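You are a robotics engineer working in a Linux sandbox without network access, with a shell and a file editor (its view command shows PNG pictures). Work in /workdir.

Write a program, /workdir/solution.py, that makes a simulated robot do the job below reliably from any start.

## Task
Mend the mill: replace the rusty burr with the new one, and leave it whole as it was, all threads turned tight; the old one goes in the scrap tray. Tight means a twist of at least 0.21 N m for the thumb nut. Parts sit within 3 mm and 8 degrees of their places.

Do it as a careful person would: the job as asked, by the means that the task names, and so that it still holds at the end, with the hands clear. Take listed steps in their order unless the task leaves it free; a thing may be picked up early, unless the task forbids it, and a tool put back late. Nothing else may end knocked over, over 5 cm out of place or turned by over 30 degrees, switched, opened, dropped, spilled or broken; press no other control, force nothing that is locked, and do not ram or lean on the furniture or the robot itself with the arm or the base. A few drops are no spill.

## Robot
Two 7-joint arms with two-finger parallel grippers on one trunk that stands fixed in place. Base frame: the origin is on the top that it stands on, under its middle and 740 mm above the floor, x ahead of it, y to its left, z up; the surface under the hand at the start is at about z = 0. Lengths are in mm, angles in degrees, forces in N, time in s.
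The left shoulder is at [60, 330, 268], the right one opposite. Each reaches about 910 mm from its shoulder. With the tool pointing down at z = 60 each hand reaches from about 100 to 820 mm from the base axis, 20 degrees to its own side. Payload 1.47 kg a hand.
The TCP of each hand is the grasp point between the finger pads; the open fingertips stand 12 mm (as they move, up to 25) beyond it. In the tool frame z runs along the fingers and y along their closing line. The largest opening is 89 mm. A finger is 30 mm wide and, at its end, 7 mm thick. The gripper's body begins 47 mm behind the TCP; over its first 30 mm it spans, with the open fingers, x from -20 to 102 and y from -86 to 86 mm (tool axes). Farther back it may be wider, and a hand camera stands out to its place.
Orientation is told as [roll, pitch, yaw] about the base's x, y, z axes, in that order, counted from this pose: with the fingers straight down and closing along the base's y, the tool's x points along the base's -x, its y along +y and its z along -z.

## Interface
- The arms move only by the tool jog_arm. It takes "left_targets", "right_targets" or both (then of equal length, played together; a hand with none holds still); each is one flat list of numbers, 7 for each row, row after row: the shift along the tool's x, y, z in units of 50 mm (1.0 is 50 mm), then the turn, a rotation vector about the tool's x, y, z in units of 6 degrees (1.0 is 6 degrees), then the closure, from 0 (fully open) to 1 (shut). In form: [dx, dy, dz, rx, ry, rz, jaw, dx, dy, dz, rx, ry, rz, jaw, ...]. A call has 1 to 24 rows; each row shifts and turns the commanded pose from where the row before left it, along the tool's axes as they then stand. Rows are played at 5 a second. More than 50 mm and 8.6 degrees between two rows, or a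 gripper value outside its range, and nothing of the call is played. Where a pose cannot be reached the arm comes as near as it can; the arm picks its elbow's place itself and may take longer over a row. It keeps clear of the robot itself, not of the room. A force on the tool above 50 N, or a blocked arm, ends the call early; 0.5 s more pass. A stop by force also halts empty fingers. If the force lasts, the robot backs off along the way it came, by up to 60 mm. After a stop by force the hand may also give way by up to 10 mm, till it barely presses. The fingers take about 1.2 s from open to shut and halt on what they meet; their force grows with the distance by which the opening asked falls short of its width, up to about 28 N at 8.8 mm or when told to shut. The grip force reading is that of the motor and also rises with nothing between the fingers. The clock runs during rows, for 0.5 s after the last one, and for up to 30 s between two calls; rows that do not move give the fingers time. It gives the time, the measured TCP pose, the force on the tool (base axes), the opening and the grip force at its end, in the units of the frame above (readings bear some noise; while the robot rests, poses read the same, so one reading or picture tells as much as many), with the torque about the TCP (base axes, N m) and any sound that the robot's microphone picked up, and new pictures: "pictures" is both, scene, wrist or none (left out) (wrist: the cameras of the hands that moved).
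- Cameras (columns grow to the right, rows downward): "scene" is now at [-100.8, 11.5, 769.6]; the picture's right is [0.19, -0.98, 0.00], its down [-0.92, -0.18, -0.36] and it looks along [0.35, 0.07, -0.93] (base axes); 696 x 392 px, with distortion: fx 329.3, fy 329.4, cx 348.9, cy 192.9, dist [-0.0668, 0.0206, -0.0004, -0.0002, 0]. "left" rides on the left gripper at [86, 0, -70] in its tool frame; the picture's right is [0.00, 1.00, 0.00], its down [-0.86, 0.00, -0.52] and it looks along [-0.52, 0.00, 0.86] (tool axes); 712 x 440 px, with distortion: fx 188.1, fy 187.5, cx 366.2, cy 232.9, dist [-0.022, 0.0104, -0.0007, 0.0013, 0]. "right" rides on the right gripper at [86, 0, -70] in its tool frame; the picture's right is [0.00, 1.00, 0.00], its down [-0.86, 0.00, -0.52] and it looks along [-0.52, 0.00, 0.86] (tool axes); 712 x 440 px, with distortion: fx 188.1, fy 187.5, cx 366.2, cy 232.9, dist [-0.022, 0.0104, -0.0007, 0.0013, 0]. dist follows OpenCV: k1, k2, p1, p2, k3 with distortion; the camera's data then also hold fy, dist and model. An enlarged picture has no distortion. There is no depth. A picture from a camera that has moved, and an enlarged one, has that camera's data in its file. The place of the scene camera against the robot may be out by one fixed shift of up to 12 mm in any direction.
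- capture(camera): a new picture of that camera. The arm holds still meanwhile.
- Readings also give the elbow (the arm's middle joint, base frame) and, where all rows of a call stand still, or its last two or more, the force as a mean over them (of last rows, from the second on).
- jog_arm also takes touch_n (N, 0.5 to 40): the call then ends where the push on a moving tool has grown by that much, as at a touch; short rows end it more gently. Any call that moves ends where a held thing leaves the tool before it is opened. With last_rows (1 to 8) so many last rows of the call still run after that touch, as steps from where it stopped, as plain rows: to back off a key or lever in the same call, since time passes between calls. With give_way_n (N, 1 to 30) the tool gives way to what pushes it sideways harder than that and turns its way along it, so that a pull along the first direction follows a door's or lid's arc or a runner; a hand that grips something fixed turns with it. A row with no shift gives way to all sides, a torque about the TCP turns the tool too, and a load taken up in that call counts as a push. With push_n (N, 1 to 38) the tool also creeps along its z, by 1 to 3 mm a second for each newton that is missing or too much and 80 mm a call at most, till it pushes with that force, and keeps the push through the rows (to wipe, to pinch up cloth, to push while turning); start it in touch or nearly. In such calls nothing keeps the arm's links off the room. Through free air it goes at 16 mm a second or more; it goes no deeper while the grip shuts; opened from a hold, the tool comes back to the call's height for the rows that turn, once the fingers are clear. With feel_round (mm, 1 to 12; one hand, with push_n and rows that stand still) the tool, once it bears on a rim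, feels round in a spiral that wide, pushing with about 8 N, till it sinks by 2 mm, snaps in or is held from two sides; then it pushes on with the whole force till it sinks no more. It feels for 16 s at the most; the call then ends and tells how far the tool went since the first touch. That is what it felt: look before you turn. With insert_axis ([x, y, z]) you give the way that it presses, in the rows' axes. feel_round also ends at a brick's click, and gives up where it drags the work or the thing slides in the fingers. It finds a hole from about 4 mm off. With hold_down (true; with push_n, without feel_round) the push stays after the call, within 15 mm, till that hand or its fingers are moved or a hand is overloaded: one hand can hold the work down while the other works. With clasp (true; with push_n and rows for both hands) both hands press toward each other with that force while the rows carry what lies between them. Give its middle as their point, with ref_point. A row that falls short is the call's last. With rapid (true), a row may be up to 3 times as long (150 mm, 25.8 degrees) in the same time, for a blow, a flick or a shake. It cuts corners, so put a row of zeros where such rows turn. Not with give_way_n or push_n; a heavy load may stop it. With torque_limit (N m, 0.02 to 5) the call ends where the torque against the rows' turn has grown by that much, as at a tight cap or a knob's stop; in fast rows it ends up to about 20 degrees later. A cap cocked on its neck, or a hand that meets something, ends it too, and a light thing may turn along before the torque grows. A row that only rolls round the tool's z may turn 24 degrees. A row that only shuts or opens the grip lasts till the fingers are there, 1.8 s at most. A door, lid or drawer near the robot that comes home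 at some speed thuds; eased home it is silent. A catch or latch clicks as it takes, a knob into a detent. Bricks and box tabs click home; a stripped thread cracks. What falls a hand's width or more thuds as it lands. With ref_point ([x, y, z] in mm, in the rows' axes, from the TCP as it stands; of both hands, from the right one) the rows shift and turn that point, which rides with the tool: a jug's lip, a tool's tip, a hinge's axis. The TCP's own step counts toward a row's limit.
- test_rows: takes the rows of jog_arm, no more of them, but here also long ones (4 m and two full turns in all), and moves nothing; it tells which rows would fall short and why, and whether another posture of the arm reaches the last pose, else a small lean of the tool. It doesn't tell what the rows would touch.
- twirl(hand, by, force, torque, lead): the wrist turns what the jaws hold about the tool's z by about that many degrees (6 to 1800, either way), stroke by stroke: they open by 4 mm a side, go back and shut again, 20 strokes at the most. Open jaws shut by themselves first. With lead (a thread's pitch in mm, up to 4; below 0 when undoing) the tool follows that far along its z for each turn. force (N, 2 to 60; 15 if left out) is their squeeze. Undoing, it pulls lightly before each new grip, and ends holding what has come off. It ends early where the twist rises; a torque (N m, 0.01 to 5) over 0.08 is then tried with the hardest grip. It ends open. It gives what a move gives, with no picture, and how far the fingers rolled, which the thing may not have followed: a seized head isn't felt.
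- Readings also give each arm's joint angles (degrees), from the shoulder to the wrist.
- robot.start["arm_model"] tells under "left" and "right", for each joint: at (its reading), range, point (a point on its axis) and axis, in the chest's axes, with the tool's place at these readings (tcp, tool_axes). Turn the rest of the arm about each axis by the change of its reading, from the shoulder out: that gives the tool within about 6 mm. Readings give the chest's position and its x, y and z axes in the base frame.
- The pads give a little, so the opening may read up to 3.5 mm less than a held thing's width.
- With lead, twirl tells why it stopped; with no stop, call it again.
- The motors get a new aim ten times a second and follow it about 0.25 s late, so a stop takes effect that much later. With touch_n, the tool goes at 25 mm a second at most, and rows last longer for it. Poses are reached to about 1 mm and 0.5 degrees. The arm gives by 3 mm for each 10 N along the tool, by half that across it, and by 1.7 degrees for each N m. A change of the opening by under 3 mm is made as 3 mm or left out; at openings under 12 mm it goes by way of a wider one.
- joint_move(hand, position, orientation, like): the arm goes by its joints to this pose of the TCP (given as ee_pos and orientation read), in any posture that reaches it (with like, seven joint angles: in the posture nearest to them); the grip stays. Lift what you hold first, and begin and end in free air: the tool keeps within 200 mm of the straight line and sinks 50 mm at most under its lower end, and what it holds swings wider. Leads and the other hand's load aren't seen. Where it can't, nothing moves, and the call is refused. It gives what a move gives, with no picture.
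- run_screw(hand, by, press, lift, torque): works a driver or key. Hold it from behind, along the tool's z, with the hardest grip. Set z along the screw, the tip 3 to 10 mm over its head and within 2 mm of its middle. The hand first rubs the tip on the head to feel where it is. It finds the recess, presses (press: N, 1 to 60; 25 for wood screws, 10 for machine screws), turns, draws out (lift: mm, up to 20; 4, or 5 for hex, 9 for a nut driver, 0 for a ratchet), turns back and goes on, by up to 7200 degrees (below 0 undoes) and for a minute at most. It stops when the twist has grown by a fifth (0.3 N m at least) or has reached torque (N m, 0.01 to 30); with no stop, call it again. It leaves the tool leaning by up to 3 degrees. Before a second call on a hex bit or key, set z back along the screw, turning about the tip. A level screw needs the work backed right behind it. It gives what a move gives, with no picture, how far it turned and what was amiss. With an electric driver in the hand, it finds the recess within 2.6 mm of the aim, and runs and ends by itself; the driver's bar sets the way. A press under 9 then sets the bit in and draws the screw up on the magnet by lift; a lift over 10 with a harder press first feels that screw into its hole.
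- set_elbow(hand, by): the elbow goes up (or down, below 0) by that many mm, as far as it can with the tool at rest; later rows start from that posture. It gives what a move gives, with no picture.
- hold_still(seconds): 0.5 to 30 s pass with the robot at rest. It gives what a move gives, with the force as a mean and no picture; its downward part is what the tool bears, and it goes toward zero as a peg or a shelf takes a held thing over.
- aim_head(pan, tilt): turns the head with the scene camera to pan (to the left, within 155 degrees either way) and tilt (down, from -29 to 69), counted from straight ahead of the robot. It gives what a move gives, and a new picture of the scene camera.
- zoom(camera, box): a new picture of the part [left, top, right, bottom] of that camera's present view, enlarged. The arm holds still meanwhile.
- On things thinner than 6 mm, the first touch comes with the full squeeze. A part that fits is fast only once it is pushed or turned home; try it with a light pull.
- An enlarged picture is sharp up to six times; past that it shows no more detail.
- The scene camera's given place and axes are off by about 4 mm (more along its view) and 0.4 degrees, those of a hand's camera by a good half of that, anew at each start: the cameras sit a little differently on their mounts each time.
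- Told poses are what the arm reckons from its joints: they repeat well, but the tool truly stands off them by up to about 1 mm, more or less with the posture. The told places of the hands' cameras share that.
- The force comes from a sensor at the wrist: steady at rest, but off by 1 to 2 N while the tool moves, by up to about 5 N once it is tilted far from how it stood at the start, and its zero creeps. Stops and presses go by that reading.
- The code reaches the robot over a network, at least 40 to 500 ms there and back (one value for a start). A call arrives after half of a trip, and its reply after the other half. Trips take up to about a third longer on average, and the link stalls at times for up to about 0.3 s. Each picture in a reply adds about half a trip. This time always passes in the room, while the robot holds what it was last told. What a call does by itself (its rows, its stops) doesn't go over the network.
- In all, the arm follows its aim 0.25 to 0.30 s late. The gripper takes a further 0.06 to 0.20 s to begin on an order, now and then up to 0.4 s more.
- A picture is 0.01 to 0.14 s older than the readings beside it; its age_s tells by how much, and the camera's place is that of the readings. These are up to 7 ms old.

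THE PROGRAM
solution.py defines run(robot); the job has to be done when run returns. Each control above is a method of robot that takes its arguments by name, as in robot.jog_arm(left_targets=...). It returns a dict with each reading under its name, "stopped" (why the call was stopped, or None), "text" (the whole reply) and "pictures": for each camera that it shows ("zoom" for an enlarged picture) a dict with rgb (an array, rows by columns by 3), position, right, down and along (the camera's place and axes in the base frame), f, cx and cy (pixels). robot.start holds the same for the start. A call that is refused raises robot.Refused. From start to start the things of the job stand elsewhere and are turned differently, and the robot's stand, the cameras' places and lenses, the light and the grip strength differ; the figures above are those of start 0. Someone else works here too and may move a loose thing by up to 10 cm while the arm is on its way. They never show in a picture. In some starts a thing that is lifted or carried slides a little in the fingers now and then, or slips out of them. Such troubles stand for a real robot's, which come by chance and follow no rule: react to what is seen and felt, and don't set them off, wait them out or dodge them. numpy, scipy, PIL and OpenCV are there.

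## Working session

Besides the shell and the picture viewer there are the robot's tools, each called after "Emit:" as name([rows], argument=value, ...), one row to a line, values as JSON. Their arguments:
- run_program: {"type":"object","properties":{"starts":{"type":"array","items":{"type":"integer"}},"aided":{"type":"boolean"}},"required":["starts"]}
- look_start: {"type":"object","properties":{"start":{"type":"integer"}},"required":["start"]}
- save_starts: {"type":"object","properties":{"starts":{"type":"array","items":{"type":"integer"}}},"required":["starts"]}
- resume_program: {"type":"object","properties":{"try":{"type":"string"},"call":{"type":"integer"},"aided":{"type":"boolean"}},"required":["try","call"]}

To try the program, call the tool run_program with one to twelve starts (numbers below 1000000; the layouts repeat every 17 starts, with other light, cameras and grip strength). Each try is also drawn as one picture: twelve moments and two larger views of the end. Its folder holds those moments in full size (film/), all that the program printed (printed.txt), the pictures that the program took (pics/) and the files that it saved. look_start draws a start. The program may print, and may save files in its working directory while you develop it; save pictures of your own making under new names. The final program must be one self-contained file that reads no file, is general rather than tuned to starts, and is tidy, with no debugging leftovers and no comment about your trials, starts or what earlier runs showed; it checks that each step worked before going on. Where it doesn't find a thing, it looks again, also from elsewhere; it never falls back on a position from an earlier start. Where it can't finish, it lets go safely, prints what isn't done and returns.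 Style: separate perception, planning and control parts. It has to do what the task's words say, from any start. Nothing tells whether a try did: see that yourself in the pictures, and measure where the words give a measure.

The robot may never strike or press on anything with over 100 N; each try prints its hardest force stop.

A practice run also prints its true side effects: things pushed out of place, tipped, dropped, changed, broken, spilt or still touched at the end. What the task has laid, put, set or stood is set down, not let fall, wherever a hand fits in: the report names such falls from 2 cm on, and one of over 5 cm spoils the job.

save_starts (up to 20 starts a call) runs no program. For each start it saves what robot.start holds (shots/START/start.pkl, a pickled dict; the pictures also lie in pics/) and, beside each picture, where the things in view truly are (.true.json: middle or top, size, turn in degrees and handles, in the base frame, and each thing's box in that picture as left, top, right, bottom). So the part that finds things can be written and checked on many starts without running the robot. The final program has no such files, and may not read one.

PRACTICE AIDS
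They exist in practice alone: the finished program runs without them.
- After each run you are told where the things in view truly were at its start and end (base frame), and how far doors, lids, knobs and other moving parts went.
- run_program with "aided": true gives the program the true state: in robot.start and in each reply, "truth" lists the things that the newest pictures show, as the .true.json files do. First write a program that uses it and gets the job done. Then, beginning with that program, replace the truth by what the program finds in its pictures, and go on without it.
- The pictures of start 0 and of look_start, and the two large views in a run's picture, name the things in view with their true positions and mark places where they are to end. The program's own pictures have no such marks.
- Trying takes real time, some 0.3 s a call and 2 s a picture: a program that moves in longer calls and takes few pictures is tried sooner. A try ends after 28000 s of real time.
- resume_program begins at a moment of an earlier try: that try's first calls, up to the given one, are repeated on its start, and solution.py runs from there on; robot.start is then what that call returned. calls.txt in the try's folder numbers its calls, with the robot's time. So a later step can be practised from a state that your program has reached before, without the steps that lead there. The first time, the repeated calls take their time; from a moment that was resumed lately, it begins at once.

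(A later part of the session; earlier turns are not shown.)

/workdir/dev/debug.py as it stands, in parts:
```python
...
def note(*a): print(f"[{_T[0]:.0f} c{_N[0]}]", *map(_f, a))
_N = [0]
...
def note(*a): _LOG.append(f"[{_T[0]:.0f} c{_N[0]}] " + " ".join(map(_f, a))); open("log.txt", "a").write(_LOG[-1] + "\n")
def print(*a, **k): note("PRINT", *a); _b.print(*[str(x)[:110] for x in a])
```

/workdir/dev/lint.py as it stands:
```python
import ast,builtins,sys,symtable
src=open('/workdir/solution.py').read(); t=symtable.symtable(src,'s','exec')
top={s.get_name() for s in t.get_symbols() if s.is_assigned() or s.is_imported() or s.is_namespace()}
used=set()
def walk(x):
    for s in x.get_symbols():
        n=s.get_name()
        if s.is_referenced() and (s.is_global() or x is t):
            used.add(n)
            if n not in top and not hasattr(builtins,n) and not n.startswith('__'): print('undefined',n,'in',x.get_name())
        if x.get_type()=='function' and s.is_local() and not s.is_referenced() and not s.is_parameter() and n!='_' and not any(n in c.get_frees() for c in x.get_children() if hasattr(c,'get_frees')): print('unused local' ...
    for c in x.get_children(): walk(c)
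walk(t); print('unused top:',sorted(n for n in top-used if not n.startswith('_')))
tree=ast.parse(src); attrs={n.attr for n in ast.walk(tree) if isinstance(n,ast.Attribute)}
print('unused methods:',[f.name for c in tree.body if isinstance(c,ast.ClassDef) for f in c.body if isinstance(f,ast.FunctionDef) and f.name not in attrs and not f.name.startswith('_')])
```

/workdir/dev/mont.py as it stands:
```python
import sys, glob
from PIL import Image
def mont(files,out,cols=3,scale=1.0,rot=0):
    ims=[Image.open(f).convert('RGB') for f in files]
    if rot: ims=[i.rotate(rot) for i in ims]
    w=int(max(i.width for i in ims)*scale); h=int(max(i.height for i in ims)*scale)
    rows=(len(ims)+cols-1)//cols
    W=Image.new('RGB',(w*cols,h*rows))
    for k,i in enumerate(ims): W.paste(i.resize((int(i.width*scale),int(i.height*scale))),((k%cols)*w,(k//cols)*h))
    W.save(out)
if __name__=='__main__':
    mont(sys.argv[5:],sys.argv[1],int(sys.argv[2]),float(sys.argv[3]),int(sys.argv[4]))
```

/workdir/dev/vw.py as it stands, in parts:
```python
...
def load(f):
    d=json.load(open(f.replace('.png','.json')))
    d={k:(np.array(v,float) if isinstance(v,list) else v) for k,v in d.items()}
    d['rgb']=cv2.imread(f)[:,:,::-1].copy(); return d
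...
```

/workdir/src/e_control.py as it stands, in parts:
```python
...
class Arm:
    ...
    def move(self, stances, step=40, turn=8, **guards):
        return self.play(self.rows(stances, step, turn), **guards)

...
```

```bash
cd /workdir && sed -n 330,660p src/f_job.py; cat dev/debug.py
```

```text
    def pick_up(self, part):
        kind, bench = part.kind, self.bench
        arm = self.worker
        if part.loose:
            to_tray = kind is OLD_BURR and self.arm_for(bench.tray.foot, kind).reach.margin(part.foot) > 0
            arm = self.arm_for(bench.tray.foot if to_tray else part.foot, kind)
        self.reach_for(arm, part)
        if part.loose and not self.look_between_fingers(part):
            self.miss(part, "the fingers are not round")
        if part.lie:
            return self.take_fallen(part)
        self.grip(part)
        if part.loose:
            part.fell = False
            self.look_between_fingers(part)
        self.take(part)

    def take(self, part):
        """Notes how a gripped part sits in the hand."""
        arm = self.arm
        part.grip_offset = arm.axes.T @ (part.foot - arm.position)
        part.grip_turn = wrap(arm.yaw - part.yaw)
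        if part.place == "mill":
            part.mill_turn = part.grip_turn
        part.place, part.askew, part.misses = "hand", part.place == "spindle", []
        note("lift", part.kind.name, part.grip_offset, part.grip_turn)

    def held_foot(self, part):
        return self.arm.position + self.arm.axes @ part.grip_offset

    def has_slipped(self, part):
        return self.arm.opening < part.grip_width - 3.5

    def draw_off(self, part):
        """Lifts a held part clear of the spindle. Where it sticks, it is wriggled; failing that, left for a new grip."""
        foot = self.held_foot(part)
        if distance(foot, self.bench.mill.foot) > 15 or foot[2] > STUD_TOP + 3:
            return
        arm = self.arm
        for turn in (4, -8, 4, 0):
            if not arm.to_height(STUD_TOP + 4 + part.grip_offset[2], step=5, touch_n=10):
                return
            note("sticks", arm.position, arm.force)
            arm.to_height(arm.aim[2] - 3)
            arm.roll(turn, turn=2)
        arm.to_height(part.kind.seat + part.grip_offset[2] - 2, step=4, touch_n=6)
        self.release(part, "spindle", self.held_foot(part)[2])
        raise Setback(f"the {part.kind.name} sticks on the spindle")

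    def release(self, part, place, z):
        arm = self.arm
        part.foot = at_height(self.bench.mill.foot if place in ("mill", "spindle") else self.held_foot(part), z)
        part.yaw, part.place = arm.yaw - part.grip_turn, place
        arm.set_opening(part.grip_width + FINGER_PLAY)

    def set_down(self, part, stance, place):
        """Lowers a held part till it stands, and lets go."""
        arm, level = self.arm, TRAY_FLOOR * (place == "tray")
        force = 8 if part.kind is CRANK else 3
        touched = (arm.move(stance + (0, 0, 6, 0), step=5, touch_n=force + 1)
                   or arm.to_height(level + FINGER_REACH - 5, step=2, touch_n=force))
        note("set down", part.kind.name, stance, touched, arm.position[2] - stance[2])
        if self.has_slipped(part):
            raise Setback(f"the {part.kind.name} has slipped")
        if not touched or arm.position[2] > stance[2] + 10:
            self.bench.avoided.append((*stance[:2], 40, LOOSE_HEIGHT))
            raise Setback(f"the {part.kind.name} did not come to stand")
        self.release(part, "lost" if part.lie and part.lie.adrift else place, level)

    def park(self, part, taker):
        arm = self.arm
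        self.balks[taker.side, part.kind] = 0
        spots = parking_stances(self.bench, arm.reach, part, arm.stance, taker.reach)
        self.set_down(part, self.travel(arm, spots, part.kind), "table")

    def scrap(self, part):
        arm, bench = self.arm, self.bench
        for _ in range(4):
            stance = self.travel(arm, tray_stances(bench, arm.reach, part), part.kind)
            if self.look_at_tray():
                return self.set_down(part, stance, "tray")
        raise Setback("the tray is seen at ever other places")

    def seat(self, part):
        """Puts a held part over the spindle and down on its seat; the nut, on the start of its thread."""
        arm, bench, kind = self.arm, self.bench, part.kind
        rest = NUT_FREE if kind is NUT else kind.seat
        part.askew = True       # so that a second try begins with a new grip
        stance = self.travel(arm, seating_stances(bench, arm.reach, part), kind) + (0, 0, rest - kind.seat, 0)
        arm.move(stance + (0, 0, STUD_TOP + 3 - rest, 0), step=3)
        note("over", kind.name, (arm.position - stance[:3])[:2])
        touched = arm.move(stance + (0, 0, 7, 0), step=4, touch_n=8) or arm.move(stance - (0, 0, 4, 0), step=2, touch_n=6)
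        note("seat", kind.name, touched, arm.position - stance[:3], arm.force)
        for tries_left in (2, 1, 0):
            if not touched or self.has_slipped(part):
                raise Setback(f"the {kind.name} did not meet its seat")
            if self.is_down(part, rest):
                break
            if not tries_left:
                raise Setback(f"the {kind.name} did not go down on its seat")
            arm.feel_in(force=8)
            note("felt", arm.position - stance[:3], arm.force)
        self.release(part, "mill", rest)
        if kind in (HOPPER, COLLAR):
            self.align(part)

    def is_down(self, part, z):
        """Tells whether a held part is down at a height on the spindle. It may have slid in the fingers; a look shows that."""
        if self.held_foot(part)[2] < z + 1.5:
            self.look_at_spindle(part.kind, self.arm.yaw - part.grip_turn); note("expected", z, self.held_foot(part)[2])
            return True
        found = self.look_at_spindle(part.kind, self.arm.yaw - part.grip_turn)
        note("expected high", z, self.held_foot(part)[2])
        return bool(found) and abs(found.foot[2] - z) < 1.2

    def align(self, part):
        """Checks which way a part on its seat is turned, and turns it right if need be."""
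        arm, kind = self.arm, part.kind
        for _ in range(3):
            view = arm.look(part.foot + (0, 0, kind.top), 75 if kind is HOPPER else 40)
            heading = seated_heading(view, kind, part.foot, part.yaw)
            error = 0 if heading is None else wrap(heading - self.bench.mill.yaw, kind.period)
            note("align", kind.name, heading, error)
            if abs(error) < 3:
                return
            self.grip(part)
            arm.roll(error, turn=3)
            arm.set_opening(kind.width + FINGER_PLAY)

    def check_tray(self):
        """Makes sure that the rusty burr is still in the tray."""
        part = self.bench.parts[OLD_BURR]
        if part.place == "tray":
            arm = self.arm_for(part.foot, OLD_BURR)
            self.go_over(arm, part.foot, OLD_BURR)
            self.look_at_tray()
            if not self.spot(arm.look(part.foot + (0, 0, 20), 140), part, 125):
                part.place = "lost"
        self.bring(OLD_BURR, "tray")

    # Fallen parts ---------------------------------------------------------------------------------

    def stand_up(self, part):
        """Does the next step in righting a fallen part. One that cannot be gripped for that is first laid elsewhere."""
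        if part.place != "hand":
            arm = self.arm_for(part.foot, part.kind)
            self.go_over(arm, part.foot, part.kind)
            if not self.spot(arm.look(at_height(part.foot, 15), 85 + part.lie.radius), part, 60, fallen=True):
                part.place = "lost"
                self.miss(part, "the camera does not show")
            if part.lie:
                self.take_fallen(part)
        elif part.lie.tipped and abs(part.grip_turn) < 45:
            self.tip(part)
        else:
            self.park(part, self.arm)

    def take_fallen(self, part):
        """Grips a part as it lies. The fingers may stop a little high, on what it lies against."""
        arm, bench, lie = self.arm, self.bench, part.lie
        if not lie.period:
            part.yaw = grip_stances(bench, arm.reach, part)[0][3]
        stance = self.travel(arm, holding_stances(bench, arm.reach, part), part.kind)
        up, width = np.eye(5)[2], part.hold(wrap(stance[3] - part.yaw))[1]
        arm.set_opening(width + FINGER_PLAY)
        if arm.move(stance + LOOSE_HEIGHT * up, touch_n=12) or arm.move(stance, step=5, touch_n=4):
            if arm.position[2] > stance[2] + (1.2 * lie.radius if lie.adrift else 10):
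                self.miss(part, "the fingers touched something over")
            arm.move(stance + (arm.position[2] + 2 - stance[2]) * up)
        self.grip(part, width)
        before = arm.position
        if arm.move(stance + (before[2] + 20 - stance[2]) * up, step=5, touch_n=12):
            self.miss(part, "the fingers cannot lift")
        part.foot, part.fell = part.foot + arm.position - before - (0, 0, lie.adrift), True
        self.take(part)

    def tip(self, part):
        """Leans the hand over, which turns its part a quarter turn towards upright, and lets that settle on the table."""
        arm, bench = self.arm, self.bench
        x, y, _, yaw = self.travel(arm, leaning_stances(bench, arm.reach, part, arm.stance), part.kind)
        arm.straighten()
        z = leaning_height(part.lie)
        high, low, down = ([x, y, z + height, yaw, TILTS[1]] for height in (100, 45, -8))
        if arm.can_move([low, down, high, high[:4]]):
            arm.to_height(max(low[2], arm.aim[2]))
            if not arm.move(low, turn=4, touch_n=12):
                arm.move(down, step=3, touch_n=4)
            note("tipped", arm.joints, arm.position, z, arm.force)
        if arm.position[2] > z + 20 or arm.aim_axes[2, 2] < -0.5:
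            bench.avoided.append((*((x, y) + 110 * unit(yaw)), 10, LOOSE_HEIGHT))
            raise Setback(f"the {arm.side} hand cannot lean over here")
        self.release(part, "lost", 0)
        arm.move(high, step=15)
        arm.to_height(high[2])
        self.go_high(arm, part.foot)

    # The nut --------------------------------------------------------------------------------------

    def twist_nut(self, start, angle, press=0.0, **how):
        """Grips the nut at a yaw and turns it clockwise, following its thread. Tells whether it came up tight."""
        arm, nut = self.worker, self.bench.parts[NUT]
        arm.set_opening(NUT_OPENING)
        self.turn_to(start)
        arm.move(nut.grip_stance(arm.yaw))
        self.grip(nut)
        sink = np.clip(angle / 360 * THREAD_PITCH, nut.foot[2] - NUT_FREE - 0.5, nut.foot[2] - NUT.seat)
        tight = arm.roll(angle, sink=sink + press, **how)
        done = wrap(start - arm.yaw - angle / 2) + angle / 2
        nut.foot[2] = np.clip(nut.foot[2] - done / 360 * THREAD_PITCH, NUT.seat, NUT_FREE)
        note("twist", done, tight, (nut.foot[2] - NUT.seat) * 360, arm.opening, arm.force)
        return tight

    def unscrew(self, nut):
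        arm, (low, high) = self.worker, self.stroke
        self.reach_for(arm, nut)
        for _ in range(int(360 * (THREAD_TURNS + 4) / (high - low))):
            free = nut.foot[2] + (high - low - 60) / 360 * THREAD_PITCH >= NUT_FREE
            self.twist_nut(low, low - high)
            before = arm.position
            if free and not arm.to_height(arm.aim[2] + 4, step=1, touch_n=5):
                nut.foot += arm.position - before
                return self.take(nut)
        raise Setback("the thumb nut does not come off")

    def screw_down(self, nut):
        """Runs the nut down till the twist rises, then turns it as hard as the fingers hold."""
        low, high = self.stroke
        for _ in range(int(360 * (THREAD_TURNS + 3) / (high - low))):
            left = (nut.foot[2] - NUT.seat) / THREAD_PITCH * 360
            if self.twist_nut(high, high - low, press=0.5 * (nut.foot[2] == NUT_FREE),
                              turn=6 if left < high - low + 120 else 24, torque_limit=TIGHT):
                break
        else:
            raise Setback("the thumb nut does not come up tight")
        for _ in range(2):
            self.twist_nut((low + high) / 2 + 30, 60, turn=3, torque_limit=HARDEST_TWIST)
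        self.worker.set_opening(NUT.width + FINGER_PLAY)

    def turn_crank(self):
        """Shuts the fingers on the crank's arm where that ought to lie."""
        arm, mill = self.worker, self.bench.mill
        heading = self.bench.seat_yaw(CRANK)
        stances = np.array([[*(mill.foot[:2] + 50 * unit(heading)), CRANK.seat - 3 + FINGER_REACH, heading + turn]
                            for turn in (0, 180)])
        stance = self.travel(arm, sorted(stances, key=lambda stance: abs(arm.reach.polar(stance)[2])), NUT)
        if arm.move(stance, step=5, touch_n=4):
            raise Setback("the fingers touched something over the crank")
        arm.set_opening(0)
        arm.set_opening(NUT.width + FINGER_PLAY)

    def fasten(self):
        """Screws the nut on, and checks that it is down and that the crank points as it did."""
        arm, mill, nut = self.worker, self.bench.mill, self.bench.parts[NUT]
        if nut.place == "mill":
            self.reach_for(arm, nut)
        self.bring(NUT, "mill")
        self.screw_down(nut)
        self.go_over_mill()
        views = []
        for yaw in np.linspace(*self.stroke, 3):
            self.turn_to(yaw)
            views.append(arm.look(at_height(mill.foot, 108), 100))
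        found = [find_on_spindle(view, NUT, mill.foot, 0, np.arange(NUT.seat, NUT_FREE + 1, 2)) for view in views]
        heading = crank_heading(views, mill.foot, mill.yaw)
        note("fastened", [f and (f.foot[2], f.support) for f in found], heading and heading - mill.yaw)
        if not any(found) or heading is None:
            raise Setback("the thumb nut and the crank are not to be seen")
        nut.foot[2] = max(np.median([sighting.foot[2] for sighting in found if sighting]), NUT.seat)
        if nut.foot[2] > NUT.seat + 1.2:
            self.bring(NUT, "table")
            raise Setback("the thumb nut came up tight before it was down")
        if abs(heading - mill.yaw) > 2.5:
            nut.foot[2] = NUT.seat
            self.reach_for(arm, nut)
            self.twist_nut(self.stroke[0], -min(np.ptp(self.stroke), 150), turn=6)
            arm.set_opening(NUT.width + FINGER_PLAY)
            self.turn_crank()
            raise Setback("the crank had turned")

    # The whole ------------------------------------------------------------------------------------

    def recover(self):
        """After a setback: finds out whether the hand still holds its part, and takes the hand up into free air."""
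        arm, part = self.arm, self.bench.held()
        arm.rest()
        if part and self.has_slipped(part):
            part.foot, part.place, part.fell = self.held_foot(part), "lost", True
            note("lost", part.kind.name, part.foot)
        if not self.bench.held():
            if arm.jaw == 1:
                arm.set_opening(arm.opening + FINGER_PLAY)
            arm.rise()

    def persist(self, steps):
        """Does steps in their order, and tries again after a setback. Those that are done leave the list."""
        setbacks = 0
        while steps and setbacks < ATTEMPTS:
            try:
                if setbacks:
                    self.recover()
                steps[0][1]()
                steps.pop(0)
                setbacks = 0
                checkpoint(self)
            except Setback as setback:
                print("Setback:", setback)
                setbacks += 1

    def put_aside(self):
        if self.bench.held():
            self.park(self.bench.held(), self.arm)

    def let_go(self):
        """Withdraws the hand. What it could not put aside, it first lowers on to whatever is below."""
        arm, part = self.arm, self.bench.held()
        if part:
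            arm.to_height(FINGER_REACH - 5, step=3, touch_n=4)
            self.release(part, "lost", 0)
        arm.withdraw()

    def do(self):
        self.persist(self.steps)
        for last_step in (self.put_aside, self.let_go):
            self.persist([("clear away", last_step)])
        print("Not done: " + "; ".join(name for name, _ in self.steps) if self.steps else "The mill is mended.")


def run(robot):
    Repair(robot).do()


# ---- development only
np.set_printoptions(precision=2, suppress=True, linewidth=200)
_T = [0.0]
def _f(x):
    if isinstance(x, (float, np.floating)): return f"{x:.2f}"
    if isinstance(x, (list, tuple)): return "(" + " ".join(map(_f, x)) + ")"
    return str(x)
def note(*a): print(f"[{_T[0]:.0f} c{_N[0]}]", *map(_f, a))
_N = [0]
class _Spy:
    def __init__(s, r): s._r = r
    def __getattr__(s, k):
        v = getattr(s._r, k)
        if k in ("start", "Refused"): return v
        def call(**kw):
            _N[0] += 1
            try: out = v(**kw)
            except s._r.Refused as e:
                note("REFUSED", k, str(e)[:200]); raise
            _T[0] = out.get("time", _T[0])
            if k == "test_rows" and "fall short" in out["text"]: note("  test:", out["text"][:150])
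            if k != "test_rows":
                extra = [t for t in out["text"].split("\n") if any(w in t for w in ("sound", "heard", "thud", "click", "crack", "out of reach"))]
                if extra: note("  !!", extra)
                if out["stopped"] and "asked" not in out["stopped"]: note("  STOP", out["stopped"])
            return out
        return call
_run = run
def run(robot): _run(_Spy(robot))

import pickle as _pk, sys as _sys, types as _ty, io as _io
_KINDS = {k.name: k for k in (NUT, CRANK, COLLAR, HOPPER, BUSH, OLD_BURR, NEW_BURR)}
_CLS = {c.__name__: c for c in (Arm, Reach, Part, Bench, Sighting, Camera, View)}
_LIES = [l for ls in LIES.values() for l in ls] + [OVERTURNED[COLLAR], OVERTURNED[BUSH]] + list(ADRIFT.values())
def _enc(o):
    if isinstance(o, Lie): return ("__lie", _LIES.index(o))
    if isinstance(o, Kind): return ("__kind", o.name)
    if type(o).__name__ in _CLS: return ("__obj", type(o).__name__, {k: _enc(v) for k, v in vars(o).items() if k != "robot"})
    if isinstance(o, dict): return ("__dict", type(o) is Counter, [(_enc(k), _enc(v)) for k, v in o.items()])
    if isinstance(o, (list, tuple)): return ("__seq", isinstance(o, tuple), [_enc(v) for v in o])
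    return o
def _dec(o):
    if not isinstance(o, tuple): return o
    if o[0] == "__kind": return _KINDS[o[1]]
    if o[0] == "__lie": return _LIES[o[1]]
    if o[0] == "__obj":
        x = object.__new__(_CLS[o[1]]); o[1] == "Part" and setattr(x, "misses", []); x.__dict__.update({k: _dec(v) for k, v in o[2].items()}); return x
    if o[0] == "__dict":
        d = {_dec(k): _dec(v) for k, v in o[2]}; return Counter(d) if o[1] else d
    s = [_dec(v) for v in o[2]]; return tuple(s) if o[1] else s
def checkpoint(job):
    st = dict(arms=job.arms, arm=job.arms.index(job.arm), worker=job.arms.index(job.worker), balks=job.balks, bench=job.bench,
              stroke=job.stroke, left=len(job.steps), n=_N[0])
    _pk.dump(_enc(st), open(f"state_{_N[0]}.pkl", "wb"))
    note("== next:", job.steps[0][0] if job.steps else "end")
def restored(robot, blob):
    st = _dec(_pk.loads(blob)); robot = _Spy(robot); _N[0] = st["n"]
    class R: start = dict(pictures={})
    A = Arm.__init__; Arm.__init__ = lambda *a: None
    job = Repair(R); Arm.__init__ = A
    job.robot, job.arms = robot, st["arms"]
    for a in job.arms: a.robot = robot
    job.arm, job.worker = job.arms[st["arm"]], job.arms[st["worker"]]
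    job.balks, job.bench, job.stroke = st["balks"], st["bench"], st["stroke"]
    job.steps = job.steps[len(job.steps) - st["left"]:]
    return job
def true(job, name):
    r = job.robot._r.capture(camera="scene") if False else job.robot.capture(camera=job.arm.side)
    t = r.get("truth") or []
    t = t.get("things", t) if isinstance(t, dict) else t
    return next((x for x in t if x.get("name") == name), None)
import builtins as _b
_LOG = []
def note(*a): _LOG.append(f"[{_T[0]:.0f} c{_N[0]}] " + " ".join(map(_f, a))); open("log.txt", "a").write(_LOG[-1] + "\n")
def print(*a, **k): note("PRINT", *a); _b.print(*[str(x)[:110] for x in a])
```

```bash
cd /workdir && grep -n "collar" runs/044_start107/log.txt | cut -c1-200 | head -50; ls runs/044_start107 | head -30
```

```text
28:[226 c140] == next: lay the notched collar aside
29:[235 c145] way notched collar False 17 25.62 [  2. -75.  24. 174.  24.  80. -25.]
30:[241 c149] lift notched collar [ 0.46  0.32 26.4 ] -60.00
31:[248 c152] way notched collar True 12 33.00 [ 42.   2.  12. 147.  -1.  31.   1.]
32:[252 c154] set down notched collar [279.47 -20.19  26.4  234.63] True -0.50
108:[578 c357] == next: put on the notched collar
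109:[586 c362] way notched collar False 15 43.00 [ 33. -13.  21. 141.   6.  51.  -5.]
110:[589 c365] spot notched collar None
111:[589 c365] PRINT Setback: the camera does not show the notched collar
112:[594 c370] way notched collar False 3 68.00 [ 54. -21.   0. 150.   0.  52.  -0.]
113:[595 c372] spot notched collar ([279.13 -20.36   0.  ] [-1.06  0.29  0.  ] 24.43 0.58 None)
114:[599 c374] way notched collar False 9 49.98 [ 62. -12.  -7. 141.  -2.  51. -58.]
115:[600 c376] spot notched collar None
116:[600 c376] PRINT Setback: the camera does not show the notched collar
117:[606 c381] way notched collar False 9 53.12 [ 55. -21.  -0. 150.  -0.  52.  -0.]
118:[610 c385] way notched collar False 5 48.00 [ 58. -20.  -7. 149.  -3.  51. -32.]
119:[619 c390] way notched collar False 16 58.00 [ 45. -12.  16. 141.   4.  51.  94.]
120:[621 c393] adrift notched collar [280.13 -19.36  -2.  ]
121:[632 c396] way notched collar False 21 31.82 [  73.  -12.  -18.  141.   -5.   51. -116.]
122:[644 c401] lift notched collar [ 1.    0.26 38.8 ] 0.00
123:[646 c403] way notched collar True 2 82.00 [  53.   -0.    2.  147.   -0.   33. -120.]
124:[651 c405] set down notched collar [280.97 -20.36  38.8  354.63] True -14.00
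125:[661 c410] way notched collar False 16 73.90 [ 34. -22.  20. 150.   9.  52.  -8.]
126:[664 c413] spot notched collar ([279.68 -19.86   0.  ] [-0.64  0.2   0.  ] 24.97 0.57 None)
127:[667 c415] way notched collar False 9 51.08 [ 63. -12.  -8. 142.  -2.  50. -59.]
128:[670 c418] spot notched collar None
129:[670 c418] PRINT Setback: the camera does not show the notched collar
130:[676 c423] way notched collar False 9 49.98 [ 48. -21.   7. 150.   3.  51.  -2.]
131:[677 c425] spot notched collar ([280.48 -19.66   0.  ] [0.8 0.2 0. ] 0.00 0.84 1)
132:[680 c427] way notched collar False 2 73.90 [ 48. -21.   7. 150.   3.  51.  -2.]
133:[681 c429] spot notched collar ([279.46 -19.88   0.  ] [-1.03 -0.22  0.  ] 24.49 0.66 None)
134:[683 c431] way notched collar False 4 53.00 [ 47. -12.   8. 141.   2.  51.  -1.]
135:[684 c433] spot notched collar None
136:[684 c433] PRINT Setback: the camera does not show the notched collar
137:[690 c438] way notched collar False 4 63.00 [ 47. -22.   8. 150.   4.  51.  -3.]
138:[693 c442] way notched collar False 5 48.00 [ 50. -20.   1. 148.   0.  51. -34.]
139:[702 c447] way notched collar False 16 58.00 [ 34. -13.  27. 141.   7.  51.  91.]
140:[705 c450] adrift notched collar [280.46 -18.88  -2.  ]
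141:[716 c453] way notched collar False 21 31.82 [  73.  -12.  -18.  141.   -5.   50. -116.]
142:[728 c458] lift notched collar [-0.53  0.89 38.9 ] 0.00
143:[730 c460] way notched collar True 2 82.00 [  53.   -0.    2.  147.   -0.   34. -119.]
144:[735 c462] set down notched collar [279.39 -20.83  38.9  354.63] True -14.20
145:[746 c467] way notched collar False 15 63.00 [ 36. -22.  18. 150.   9.  52.  -7.]
146:[748 c470] spot notched collar ([280.86 -20.38   0.  ] [ 0.2 -0.4  0. ] 0.00 0.84 1)
147:[751 c472] way notched collar False 2 73.90 [ 54. -21.   1. 150.   0.  51.  -0.]
148:[752 c474] spot notched collar ([279.45 -20.15   0.  ] [-1.4   0.23  0.  ] 24.28 0.68 None)
149:[756 c476] way notched collar False 9 49.98 [ 62. -12.  -7. 142.  -2.  50. -58.]
150:[757 c478] spot notched collar None
151:[757 c478] PRINT Setback: the camera does not show the notched collar
152:[763 c483] way notched collar False 9 53.12 [ 55. -21.   0. 150.  -0.  52.   0.]
calls.txt
film
film.png
log.txt
pics
printed.txt
solution.py
state_126.pkl
state_140.pkl
state_155.pkl
state_174.pkl
state_195.pkl
state_273.pkl
state_300.pkl
state_328.pkl
state_357.pkl
state_58.pkl
state_643.pkl
state_647.pkl
state_9.pkl
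```

```bash
cd /workdir && grep -n -A40 "next: put on the notched" runs/044_start118/log.txt | cut -c1-200 | head -70; echo; grep -n -A30 "next: put on the notched" runs/044_start111/log.txt | cut -c1-200 | head -40
```

```text
117:[600 c367] == next: put on the notched collar
118-[610 c373] way notched collar False 16 22.33 [-19. -17.  -6. 146.  -3.  51. -28.]
119-[611 c375] spot notched collar ([ 379.82 -479.84    0.  ] [0.06 0.73 0.  ] 5.08 0.64 None)
120-[613 c377] way notched collar False 2 52.40 [-19. -17.  -6. 146.  -3.  51. -28.]
121-[621 c381] between notched collar ([-0.1   0.92  0.  ] 120.78 0.86)
122-[624 c384] between notched collar ([-0.01 -0.24 -0.  ] 120.03 0.87)
123-[624 c384] lift notched collar [ 0.51  0.   27.4 ] -60.82
124-[630 c386] way notched collar True 14 22.33 [  5. -76.   6. 176.   6.  81. -24.]
125-[631 c387] over notched collar [0.16 0.05]
126-[635 c389] seat notched collar False [-0.34 -0.05  4.6 ] [-0.3  0.6 -1.1]
127-[635 c389] PRINT Setback: the notched collar did not meet its seat
128-[644 c393] way notched collar True 14 22.33 [-48.  -3.  24. 153.   2.  30. -31.]
129-[648 c395] set down notched collar [ 379.49 -480.04   27.4   184.89] True 0.00
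130-[654 c400] way notched collar False 2 52.40 [-25. -17.  -0. 146.  -0.  51. -30.]
131-[655 c402] spot notched collar ([ 380.65 -478.83    0.  ] [0.14 0.58 0.  ] 5.27 0.63 None)
132-[658 c404] way notched collar False 2 52.40 [-25. -17.  -0. 146.   0.  51. -30.]
133-[666 c408] between notched collar ([-0.58  0.39 -0.  ] 120.86 0.86)
134-[669 c411] between notched collar ([ 0.04 -0.43  0.  ] 119.86 0.89)
135-[669 c411] lift notched collar [-0.7   0.03 27.3 ] -60.72
136-[674 c413] way notched collar True 14 22.33 [  3. -76.   9. 176.   8.  80. -26.]
137-[676 c414] over notched collar [0.91 0.23]
138-[680 c416] seat notched collar False [0.01 0.43 4.4 ] [-0.2  0.5 -0.9]
139-[680 c416] PRINT Setback: the notched collar did not meet its seat
140-[689 c420] way notched collar True 14 22.33 [-48.  -3.  23. 152.   2.  30. -32.]
141-[692 c422] set down notched collar [ 380.7  -479.91   27.3   184.89] True -0.20
142-[698 c427] way notched collar False 2 52.40 [-24. -17.  -0. 146.  -0.  51. -31.]
143-[700 c429] spot notched collar ([ 380.85 -478.99    0.  ] [0.2 0.5 0. ] 6.21 0.61 None)
144-[702 c431] way notched collar False 2 52.40 [-24. -17.  -0. 147.  -0.  51. -31.]
145-[710 c435] between notched collar ([-0.08  0.51 -0.  ] 120.15 0.84)
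146-[713 c438] between notched collar ([ 0.03 -0.4   0.  ] 120.02 0.87)
147-[713 c438] lift notched collar [ 0.01  0.   27.  ] -60.17
148-[718 c440] way notched collar True 14 22.33 [  3. -76.   9. 176.   8.  81. -26.]
149-[720 c441] over notched collar [ 0.22 -0.1 ]
150-[724 c443] seat notched collar False [-0.38 -0.1   4.9 ] [-0.5  0.8 -1.1]
151-[724 c443] PRINT Setback: the notched collar did not meet its seat
152-[733 c447] way notched collar True 14 22.33 [-48.  -3.  24. 152.   2.  30. -32.]
153-[736 c449] set down notched collar [ 379.99 -480.     27.    184.89] True -0.20
154-[743 c454] way notched collar False 2 52.40 [-25. -17.  -0. 146.   0.  51. -30.]
155-[744 c456] spot notched collar ([ 380.65 -478.8     0.  ] [0.12 0.6  0.  ] 5.10 0.63 None)
156-[746 c458] way notched collar False 2 52.40 [-25. -17.  -0. 146.   0.  51. -30.]
157-[754 c462] between notched collar ([-0.11  0.77 -0.  ] 120.36 0.86)
--
262:[1138 c692] == next: put on the notched collar
263:[1142 c696] == next: put on the notched collar
264-[1142 c696] PRINT Not done: put on the notched collar; put on the crank; screw the thumb nut tight; check the tray

89:[468 c295] == next: put on the notched collar
90-[481 c302] way notched collar False 21 27.06 [-60. -35.  -4. 160.  -3.  55.  33.]
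91-[482 c304] spot notched collar ([ 181.27 -579.21    0.  ] [0.8  0.72 0.  ] 26.98 0.58 None)
92-[484 c306] way notched collar False 2 138.92 [-60. -35.  -5. 160.  -3.  56.  31.]
93-[491 c310] between notched collar ([ 0.13  0.74 -0.  ] -151.39 0.81)
94-[494 c313] between notched collar ([ 0.1  -0.73  0.  ] -149.88 0.79)
95-[494 c313] lift notched collar [ 0.63  0.02 27.6 ] -88.74
96-[500 c315] way notched collar True 19 25.14 [ -1. -78.  12. 176.  12.  82.  -2.]
97-[501 c316] over notched collar [-0.01  0.58]
98-[505 c318] seat notched collar False [0.09 0.48 5.1 ] [ 0.4 -0.4 -0.7]
99-[505 c318] PRINT Setback: the notched collar did not meet its seat
100-[513 c322] way notched collar True 14 28.16 [-14.  -9.  71. 153.  17.  31. -12.]
101-[520 c327] set down notched collar [259.63 -40.51  27.6  235.42] True 0.00
102-[526 c332] way notched collar False 2 71.69 [ 55. -18.   1. 147.   0.  51.   1.]
103-[527 c334] spot notched collar ([258.4  -40.54   0.  ] [-0.96 -0.31  0.  ] 23.55 0.63 None)
104-[529 c336] way notched collar False 2 75.48 [ 55. -18.   1. 147.   0.  51.   2.]
105-[536 c340] between notched collar ([0.69 0.51 0.  ] 60.36 0.81)
106-[539 c343] between notched collar ([-0.09 -0.98  0.  ] 60.38 0.82)
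107-[539 c343] lift notched collar [ 0.33  0.   27.9 ] -90.74
108-[544 c345] way notched collar True 14 28.16 [ 20. -77.  -9. 176.  -8.  81.  20.]
109-[545 c346] over notched collar [-0.52 -0.02]
110-[549 c348] seat notched collar True [0.48 0.08 0.5 ] [ 0.6 -0.5  0.3]
111-[550 c350] on spindle notched collar (90.47 265.13 0.00 0.68)
112-[550 c350] expected 91 91.50
113-[554 c353] align notched collar 265.50 -4.96
114-[559 c358] align notched collar 269.98 -0.49
115-[559 c358] == next: put on the crank
116-[567 c363] way crank False 14 25.62 [-16. -39. -27. 159. -20.  58. -14.]
117-[570 c366] spot crank ([ 258.6  -519.77    0.  ] [0.17 0.54 0.  ] 166.56 0.80 None)
118-[574 c368] way crank False 2 49.24 [-42. -35.  -1. 160.  -1.  55. -30.]
119-[581 c372] between crank ([0.14 0.6  0.  ] -0.01 0.86)
```

```bash
cd /workdir && grep -n -E "^ *(386|387|388|389|390)\b" runs/044_start118/calls.txt | cut -c1-600; head -5 runs/044_start118/calls.txt | cut -c1-300; grep -n "way\|seat \|lift" runs/044_start118/log.txt | head -70 | cut -c1-150
```

```text
386:386 629.8 s jog_arm
387:387 631.1 s jog_arm
388:388 633.5 s jog_arm
389:389 635.4 s jog_arm
390:390 637.1 s hold_still
1 0.1 s test_rows
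2 1.5 s jog_arm
3 5.1 s joint_move
4 5.3 s test_rows
5 6.2 s jog_arm
3:[25 c15] way thumb nut False 8 -47.00 [ 14. -75.   1. 173.   1.  82.  -1.]
4:[28 c19] way thumb nut False 2 42.18 [ 11. -78.  -0. 173.   0.  84.  -0.]
6:[50 c39] way thumb nut False 14 21.69 [-12. -79.  18. 172.  18.  87. -40.]
9:[77 c61] way thumb nut False 13 25.10 [-12. -79.  19. 172.  19.  87. -40.]
20:[184 c115] lift thumb nut [ 0.39  0.01 33.6 ] 36.64
21:[190 c118] way thumb nut True 12 16.40 [ 24. -35. -64. 163. -47.  45. -87.]
24:[206 c128] way crank False 12 10.18 [ -7. -77.  15. 172.  14.  85. -95.]
25:[212 c132] lift crank [ 0.09 -0.21 27.  ] 0.00
26:[219 c135] way crank True 17 10.18 [ 43. -16.  21. 162.  11.  34.  -8.]
29:[234 c143] way notched collar False 13 28.00 [ 26. -78. -14. 176. -14.  82.  -5.]
30:[240 c147] lift notched collar [ 0.05 -0.22 26.8 ] -60.00
31:[248 c150] way notched collar True 14 22.33 [ 59. -33. -89. 149. -51.  45.   7.]
34:[268 c162] way hopper False 17 10.18 [ 10. -76.   1. 176.   1.  80. -80.]
35:[274 c165] lift hopper [ 0.3  0.6 63.6] 0.00
36:[284 c168] way hopper True 17 9.82 [ 15. -70. -72. 158. -66.  78. -11.]
39:[300 c178] way bush False 17 23.17 [-15. -80.  23. 175.  23.  86. -13.]
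40:[308 c182] lift bush [-0.96 -0.1  27.9 ] -90.00
41:[316 c185] way bush True 16 18.71 [ 56. -92. -83. 137. -86.  96.  53.]
44:[336 c199] way rusty burr False 16 23.17 [  68. -101.  -42.  171.  -44.  107.   62.]
45:[346 c204] lift rusty burr [-0.02  0.1  53.8 ] -90.00
58:[347 c217] PRINT Setback: the right hand finds no way to its place for the rusty burr
59:[361 c221] way rusty burr True 13 28.16 [134. -62. -82. 146. -67.  71.  48.]
61:[391 c237] way rusty burr False 15 28.62 [ 47.   1.  14. 128.  -0.  52. 112.]
63:[396 c243] way rusty burr False 2 23.66 [ 47.   1.  14. 128.  -0.  51. 111.]
66:[420 c255] way rusty burr False 21 30.46 [ 54.   1.   7. 128.   0.  52. -99.]
68:[424 c259] way rusty burr False 6 -22.85 [  56.   15.    1.  110.   -0.   56. -102.]
70:[427 c263] way rusty burr False 2 -22.85 [  56.   15.    1.  110.   -0.   56. -102.]
73:[437 c270] lift rusty burr [-1.02  0.92 54.1 ] 60.00
74:[446 c273] way rusty burr True 21 -22.85 [ 62. -28.  -3. 168.  -2.  40.   2.]
76:[450 c277] way rusty burr True 2 54.52 [ 63. -25.  -2. 166.  -1.  39.   2.]
80:[475 c291] way new burr False 11 24.49 [ 59. -40. -20. 160. -15.  59. -69.]
82:[480 c296] way new burr False 2 33.00 [ 38. -40.  -1. 162.  -1.  57. -82.]
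85:[490 c303] lift new burr [-0.39 -0.09 55.1 ] -60.00
86:[497 c306] way new burr True 15 24.49 [ 11. -75.  -0. 171.  -0.  84. -18.]
88:[506 c309] seat new burr True [0.03 0.39 0.3 ] [-0.5  0.2 -1.8]
92:[520 c318] way bush False 17 19.59 [-21. -10. -19. 139.  -4.  51.   3.]
94:[524 c323] way bush False 2 163.23 [-35. -10.  -5. 140.  -1.  50.   1.]
97:[536 c330] lift bush [-0.79  0.01 27.6 ] -90.00
98:[541 c332] way bush True 16 18.71 [ -2. -77.  13. 176.  13.  81.  -1.]
100:[549 c335] seat bush True [ 0.52 -0.01  0.1 ] [-0.5  0.3  0.5]
104:[562 c344] way hopper False 17 23.17 [-16. -42. -38. 158. -29.  61. -36.]
106:[568 c350] way hopper False 2 141.41 [-53. -35.  -2. 160.  -1.  55. -60.]
109:[578 c357] lift hopper [-0.85 -0.21 63.6 ] 0.07
110:[584 c359] way hopper True 17 10.61 [  0. -76.   8. 170.   8.  86. -89.]
112:[593 c362] seat hopper True [ 0.   -0.45  0.  ] [-1.1  0.3 -0.3]
118:[610 c373] way notched collar False 16 22.33 [-19. -17.  -6. 146.  -3.  51. -28.]
120:[613 c377] way notched collar False 2 52.40 [-19. -17.  -6. 146.  -3.  51. -28.]
123:[624 c384] lift notched collar [ 0.51  0.   27.4 ] -60.82
124:[630 c386] way notched collar True 14 22.33 [  5. -76.   6. 176.   6.  81. -24.]
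126:[635 c389] seat notched collar False [-0.34 -0.05  4.6 ] [-0.3  0.6 -1.1]
128:[644 c393] way notched collar True 14 22.33 [-48.  -3.  24. 153.   2.  30. -31.]
130:[654 c400] way notched collar False 2 52.40 [-25. -17.  -0. 146.  -0.  51. -30.]
132:[658 c404] way notched collar False 2 52.40 [-25. -17.  -0. 146.   0.  51. -30.]
135:[669 c411] lift notched collar [-0.7   0.03 27.3 ] -60.72
136:[674 c413] way notched collar True 14 22.33 [  3. -76.   9. 176.   8.  80. -26.]
138:[680 c416] seat notched collar False [0.01 0.43 4.4 ] [-0.2  0.5 -0.9]
140:[689 c420] way notched collar True 14 22.33 [-48.  -3.  23. 152.   2.  30. -32.]
142:[698 c427] way notched collar False 2 52.40 [-24. -17.  -0. 146.  -0.  51. -31.]
144:[702 c431] way notched collar False 2 52.40 [-24. -17.  -0. 147.  -0.  51. -31.]
147:[713 c438] lift notched collar [ 0.01  0.   27.  ] -60.17
148:[718 c440] way notched collar True 14 22.33 [  3. -76.   9. 176.   8.  81. -26.]
150:[724 c443] seat notched collar False [-0.38 -0.1   4.9 ] [-0.5  0.8 -1.1]
152:[733 c447] way notched collar True 14 22.33 [-48.  -3.  24. 152.   2.  30. -32.]
154:[743 c454] way notched collar False 2 52.40 [-25. -17.  -0. 146.   0.  51. -30.]
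156:[746 c458] way notched collar False 2 52.40 [-25. -17.  -0. 146.   0.  51. -30.]
159:[758 c465] lift notched collar [-0.24  0.02 26.8 ] -60.39
160:[763 c467] way notched collar True 14 22.33 [  3. -77.   9. 176.   8.  81. -26.]
162:[768 c470] seat notched collar False [0.02 0.37 5.8 ] [-0.7  0.9 -1.2]
164:[778 c474] way notched collar True 14 22.33 [-48.  -3.  23. 152.   2.  30. -31.]
166:[788 c481] way notched collar False 2 52.40 [-24. -17.  -0. 146.  -0.  51. -30.]
```

```bash
cd /workdir && cat dev/resume.sh dev/build.sh dev/pc.py; ls dev
```

```text
#!/bin/bash
# resume.sh runs/X/state_N.pkl [extra.py defining go(job)]
cd /workdir; python3 - "$@" <<'P'
import sys,base64,zlib
b=base64.b85encode(zlib.compress(open(sys.argv[1],'rb').read())).decode()
x=open(sys.argv[2]).read() if len(sys.argv)>2 else 'def go(job): job.do()\n'
open('/tmp/res.py','w').write(f"import base64,zlib\n_B={b!r}\n{x}\ndef run(robot): go(restored(robot, zlib.decompress(base64.b85decode(_B))))\n")
P
dev/build.sh /tmp/res.py
#!/bin/bash
# build.sh [extra dev files...]
cd /workdir; cat src/*.py dev/debug.py "$@" > solution.py; python3 dev/lint.py; python3 -c "import ast;ast.parse(open('/workdir/solution.py').read())"; wc -l solution.py
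# pc.py run cols scale call...: the pictures that these calls took
import sys,glob,re,subprocess
d='/workdir/runs/'+sys.argv[1]
calls=[l.split() for l in open(d+'/calls.txt') if l[:1].isdigit()]
shots=[int(c[0]) for c in calls if c[3] in('zoom','capture','aim_head')]
files=[f for f in sorted(glob.glob(d+'/pics/*.png'),key=lambda f:int(f.split('/')[-1].split('_')[0])) if not f.split('/')[-1].startswith('000')]
shots=shots[len(shots)-len(files):]
pick=[files[max(i for i,s in enumerate(shots) if s<=int(c))] for c in sys.argv[4:]]
print([f.split('/')[-1] for f in pick])
subprocess.run(['python3','/workdir/dev/mont.py','/tmp/a.png',sys.argv[2],sys.argv[3],'0',*pick])
between.pkl
build.sh
bundle.py
debug.py
e1.py
e10.py
e11.py
e12.py
e13.py
e2.py
e3.py
e4.py
e5.py
e6.py
e7.py
e8.py
e8b.py
e9.py
ed.py
fit0.py
g1.py
g2.py
g3.py
h_chaos.py
h_drop.py
h_nut.py
h_set.py
h_tip.py
kin.py
layouts.py
lg.sh
lg2.sh
lib0.py
lint.py
mont.py
pc.py
pic.py
resume.sh
src.py
st.py
stack.py
t1.py
t10.py
t11.py
t12.py
t13.py
t14.py
t15.py
t16.py
t17.py
t18.py
t19.py
t2.py
t20.py
t21.py
t22.py
t23.py
t24.py
t25.py
t26.py
t27.py
t28.py
t29.py
t3.py
t30.py
t31.py
t4.py
t5.py
t6.py
t7.py
t8.py
t9.py
vw.py
x1.py
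```

```bash
cd /workdir && ls runs/044_start118/*.pkl && python3 - <<'E'
import pickle
s=pickle.load(open('shots/0/start.pkl','rb'))
print(s['arm_model']['right']['range'])
E
cat > /tmp/go.py <<'E'
def go(job):
    r = job.robot._r
    j = r.jog_arm
    class P:
        def __getattr__(s,k): return getattr(r,k)
        def jog_arm(s, **kw):
            out = j(**kw)
            if _N[0] >= 386: note("TEXT", len(kw.get("right_targets",[]))//7, out["right_ee_pos"], out["right_joint angles"], [l for l in out["text"].split("\n") if not l.startswith(("left_","right_","chest","head","time"))])
            return out
    job.robot._r = P()
    try: job.steps[0][1]()
    except Setback as e: note(e)
    a = job.arm
    for k in range(3):
        a.move(a.stance - (0,0,2,0), step=2, touch_n=6)
E
dev/resume.sh runs/044_start118/state_367.pkl /tmp/go.py | grep -v "unused local"
```

```text
runs/044_start118/state_124.pkl
runs/044_start118/state_138.pkl
runs/044_start118/state_157.pkl
runs/044_start118/state_174.pkl
runs/044_start118/state_192.pkl
runs/044_start118/state_282.pkl
runs/044_start118/state_312.pkl
runs/044_start118/state_338.pkl
runs/044_start118/state_367.pkl
runs/044_start118/state_57.pkl
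runs/044_start118/state_692.pkl
runs/044_start118/state_696.pkl
runs/044_start118/state_9.pkl
[[-175.0, 175.0], [-116.0, 118.0], [-175.0, 175.0], [-3.0, 181.0], [-175.0, 175.0], [-95.0, 178.0], [-175.0, 175.0]]
unused top: ['CRANK_SOLIDS', 'ball', 'true']
unused methods: []
1988 solution.py
```

Emit:
resume_program(try="044_start118", call=367, aided=true)

```text
start 118: the program ran to its end; ended at 635 s after 25 calls; force stops 0; side effects: chakki collar is still touched; picture: runs/045_start118/film.png
truly, at the start (base frame, mm): new burr middle [266.0, -172.0, 20.0], turned 16.0 degrees; brass bush middle [212.0, -300.0, 74.0], turned -90.0 degrees; brass hopper middle [212.0, -300.0, 68.0], turned -90.0 degrees; notched collar middle [212.0, -300.0, 96.0], turned -90.0 degrees; mill crank middle [212.0, -345.0, 121.0], turned -90.0 degrees; thumb nut middle [212.0, -300.0, 118.0], turned -90.0 degrees; rusty burr middle [212.0, -300.0, 46.0], turned -90.0 degrees; scrap tray top [188.0, 94.0, 4.0], turned -89.0 degrees; leaflet middle [492.0, -125.0, 133.0], turned -98.0 degrees; scrap tray middle [188.0, 94.0, 13.0], turned -89.0 degrees
truly, at the end (base frame, mm): new burr middle [212.0, -299.0, 46.0], turned -75.0 degrees; brass bush middle [212.0, -300.0, 74.0], turned -90.0 degrees; brass hopper middle [211.0, -300.0, 68.0], turned -91.0 degrees; notched collar middle [212.0, -300.0, 101.0], turned -91.0 degrees; mill crank middle [180.0, -100.0, 21.0], turned -117.0 degrees; thumb nut middle [300.0, -480.0, 8.0], turned 103.0 degrees; rusty burr middle [189.0, 93.0, 24.0], turned 47.0 degrees; scrap tray top [188.0, 94.0, 4.0], turned -89.0 degrees; leaflet middle [492.0, -125.0, 133.0], turned -98.0 degrees; scrap tray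 middle [188.0, 94.0, 13.0], turned -89.0 degrees
```

```bash
cd /workdir && grep -A20 "c386" runs/045_start118/log.txt | cut -c1-400
```

```text
[621 c386] TEXT 18 (210.60 -299.80 160.90) (5.20 -77.10 5.70 176.00 5.80 81.00 -23.60) (right joints allow a turn about the tool's z of: [160.0, -130.0])
[627 c386] way notched collar True 14 22.33 [  5. -77.   6. 176.   6.  81. -24.]
[627 c387] TEXT 3 (210.90 -300.30 153.00) (5.30 -77.00 5.80 177.20 5.90 79.80 -23.60) (right joints allow a turn about the tool's z of: [170.0, -130.0])
[628 c387] over notched collar [-0.1   0.07]
[628 c388] TEXT 7 (210.60 -300.20 124.40) (-4.80 -79.00 20.20 181.20 20.40 78.00 -34.50) (right joints allow a turn about the tool's z of: [20.0, -130.0])
[630 c389] TEXT 6 (211.30 -300.30 122.80) (-7.60 -79.90 23.80 181.20 24.10 78.80 -37.30) (right joints allow a turn about the tool's z of: [0.0, -130.0])
[632 c389] seat notched collar False [0.3  0.07 4.7 ] [-0.3  0.5 -1.3]
[632 c389] the notched collar did not meet its seat
[632 c390] TEXT 1 (211.30 -300.30 122.80) (-7.60 -79.90 23.80 181.20 24.10 78.80 -37.30) (right joints allow a turn about the tool's z of: [0.0, -130.0])
[633 c391] TEXT 1 (211.30 -300.30 122.80) (-7.60 -79.90 23.80 181.20 24.10 78.80 -37.30) (right joints allow a turn about the tool's z of: [0.0, -130.0])
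[634 c392] TEXT 1 (211.30 -300.30 122.80) (-7.60 -79.90 23.80 181.20 24.10 78.80 -37.30) (right joints allow a turn about the tool's z of: [0.0, -130.0])
```

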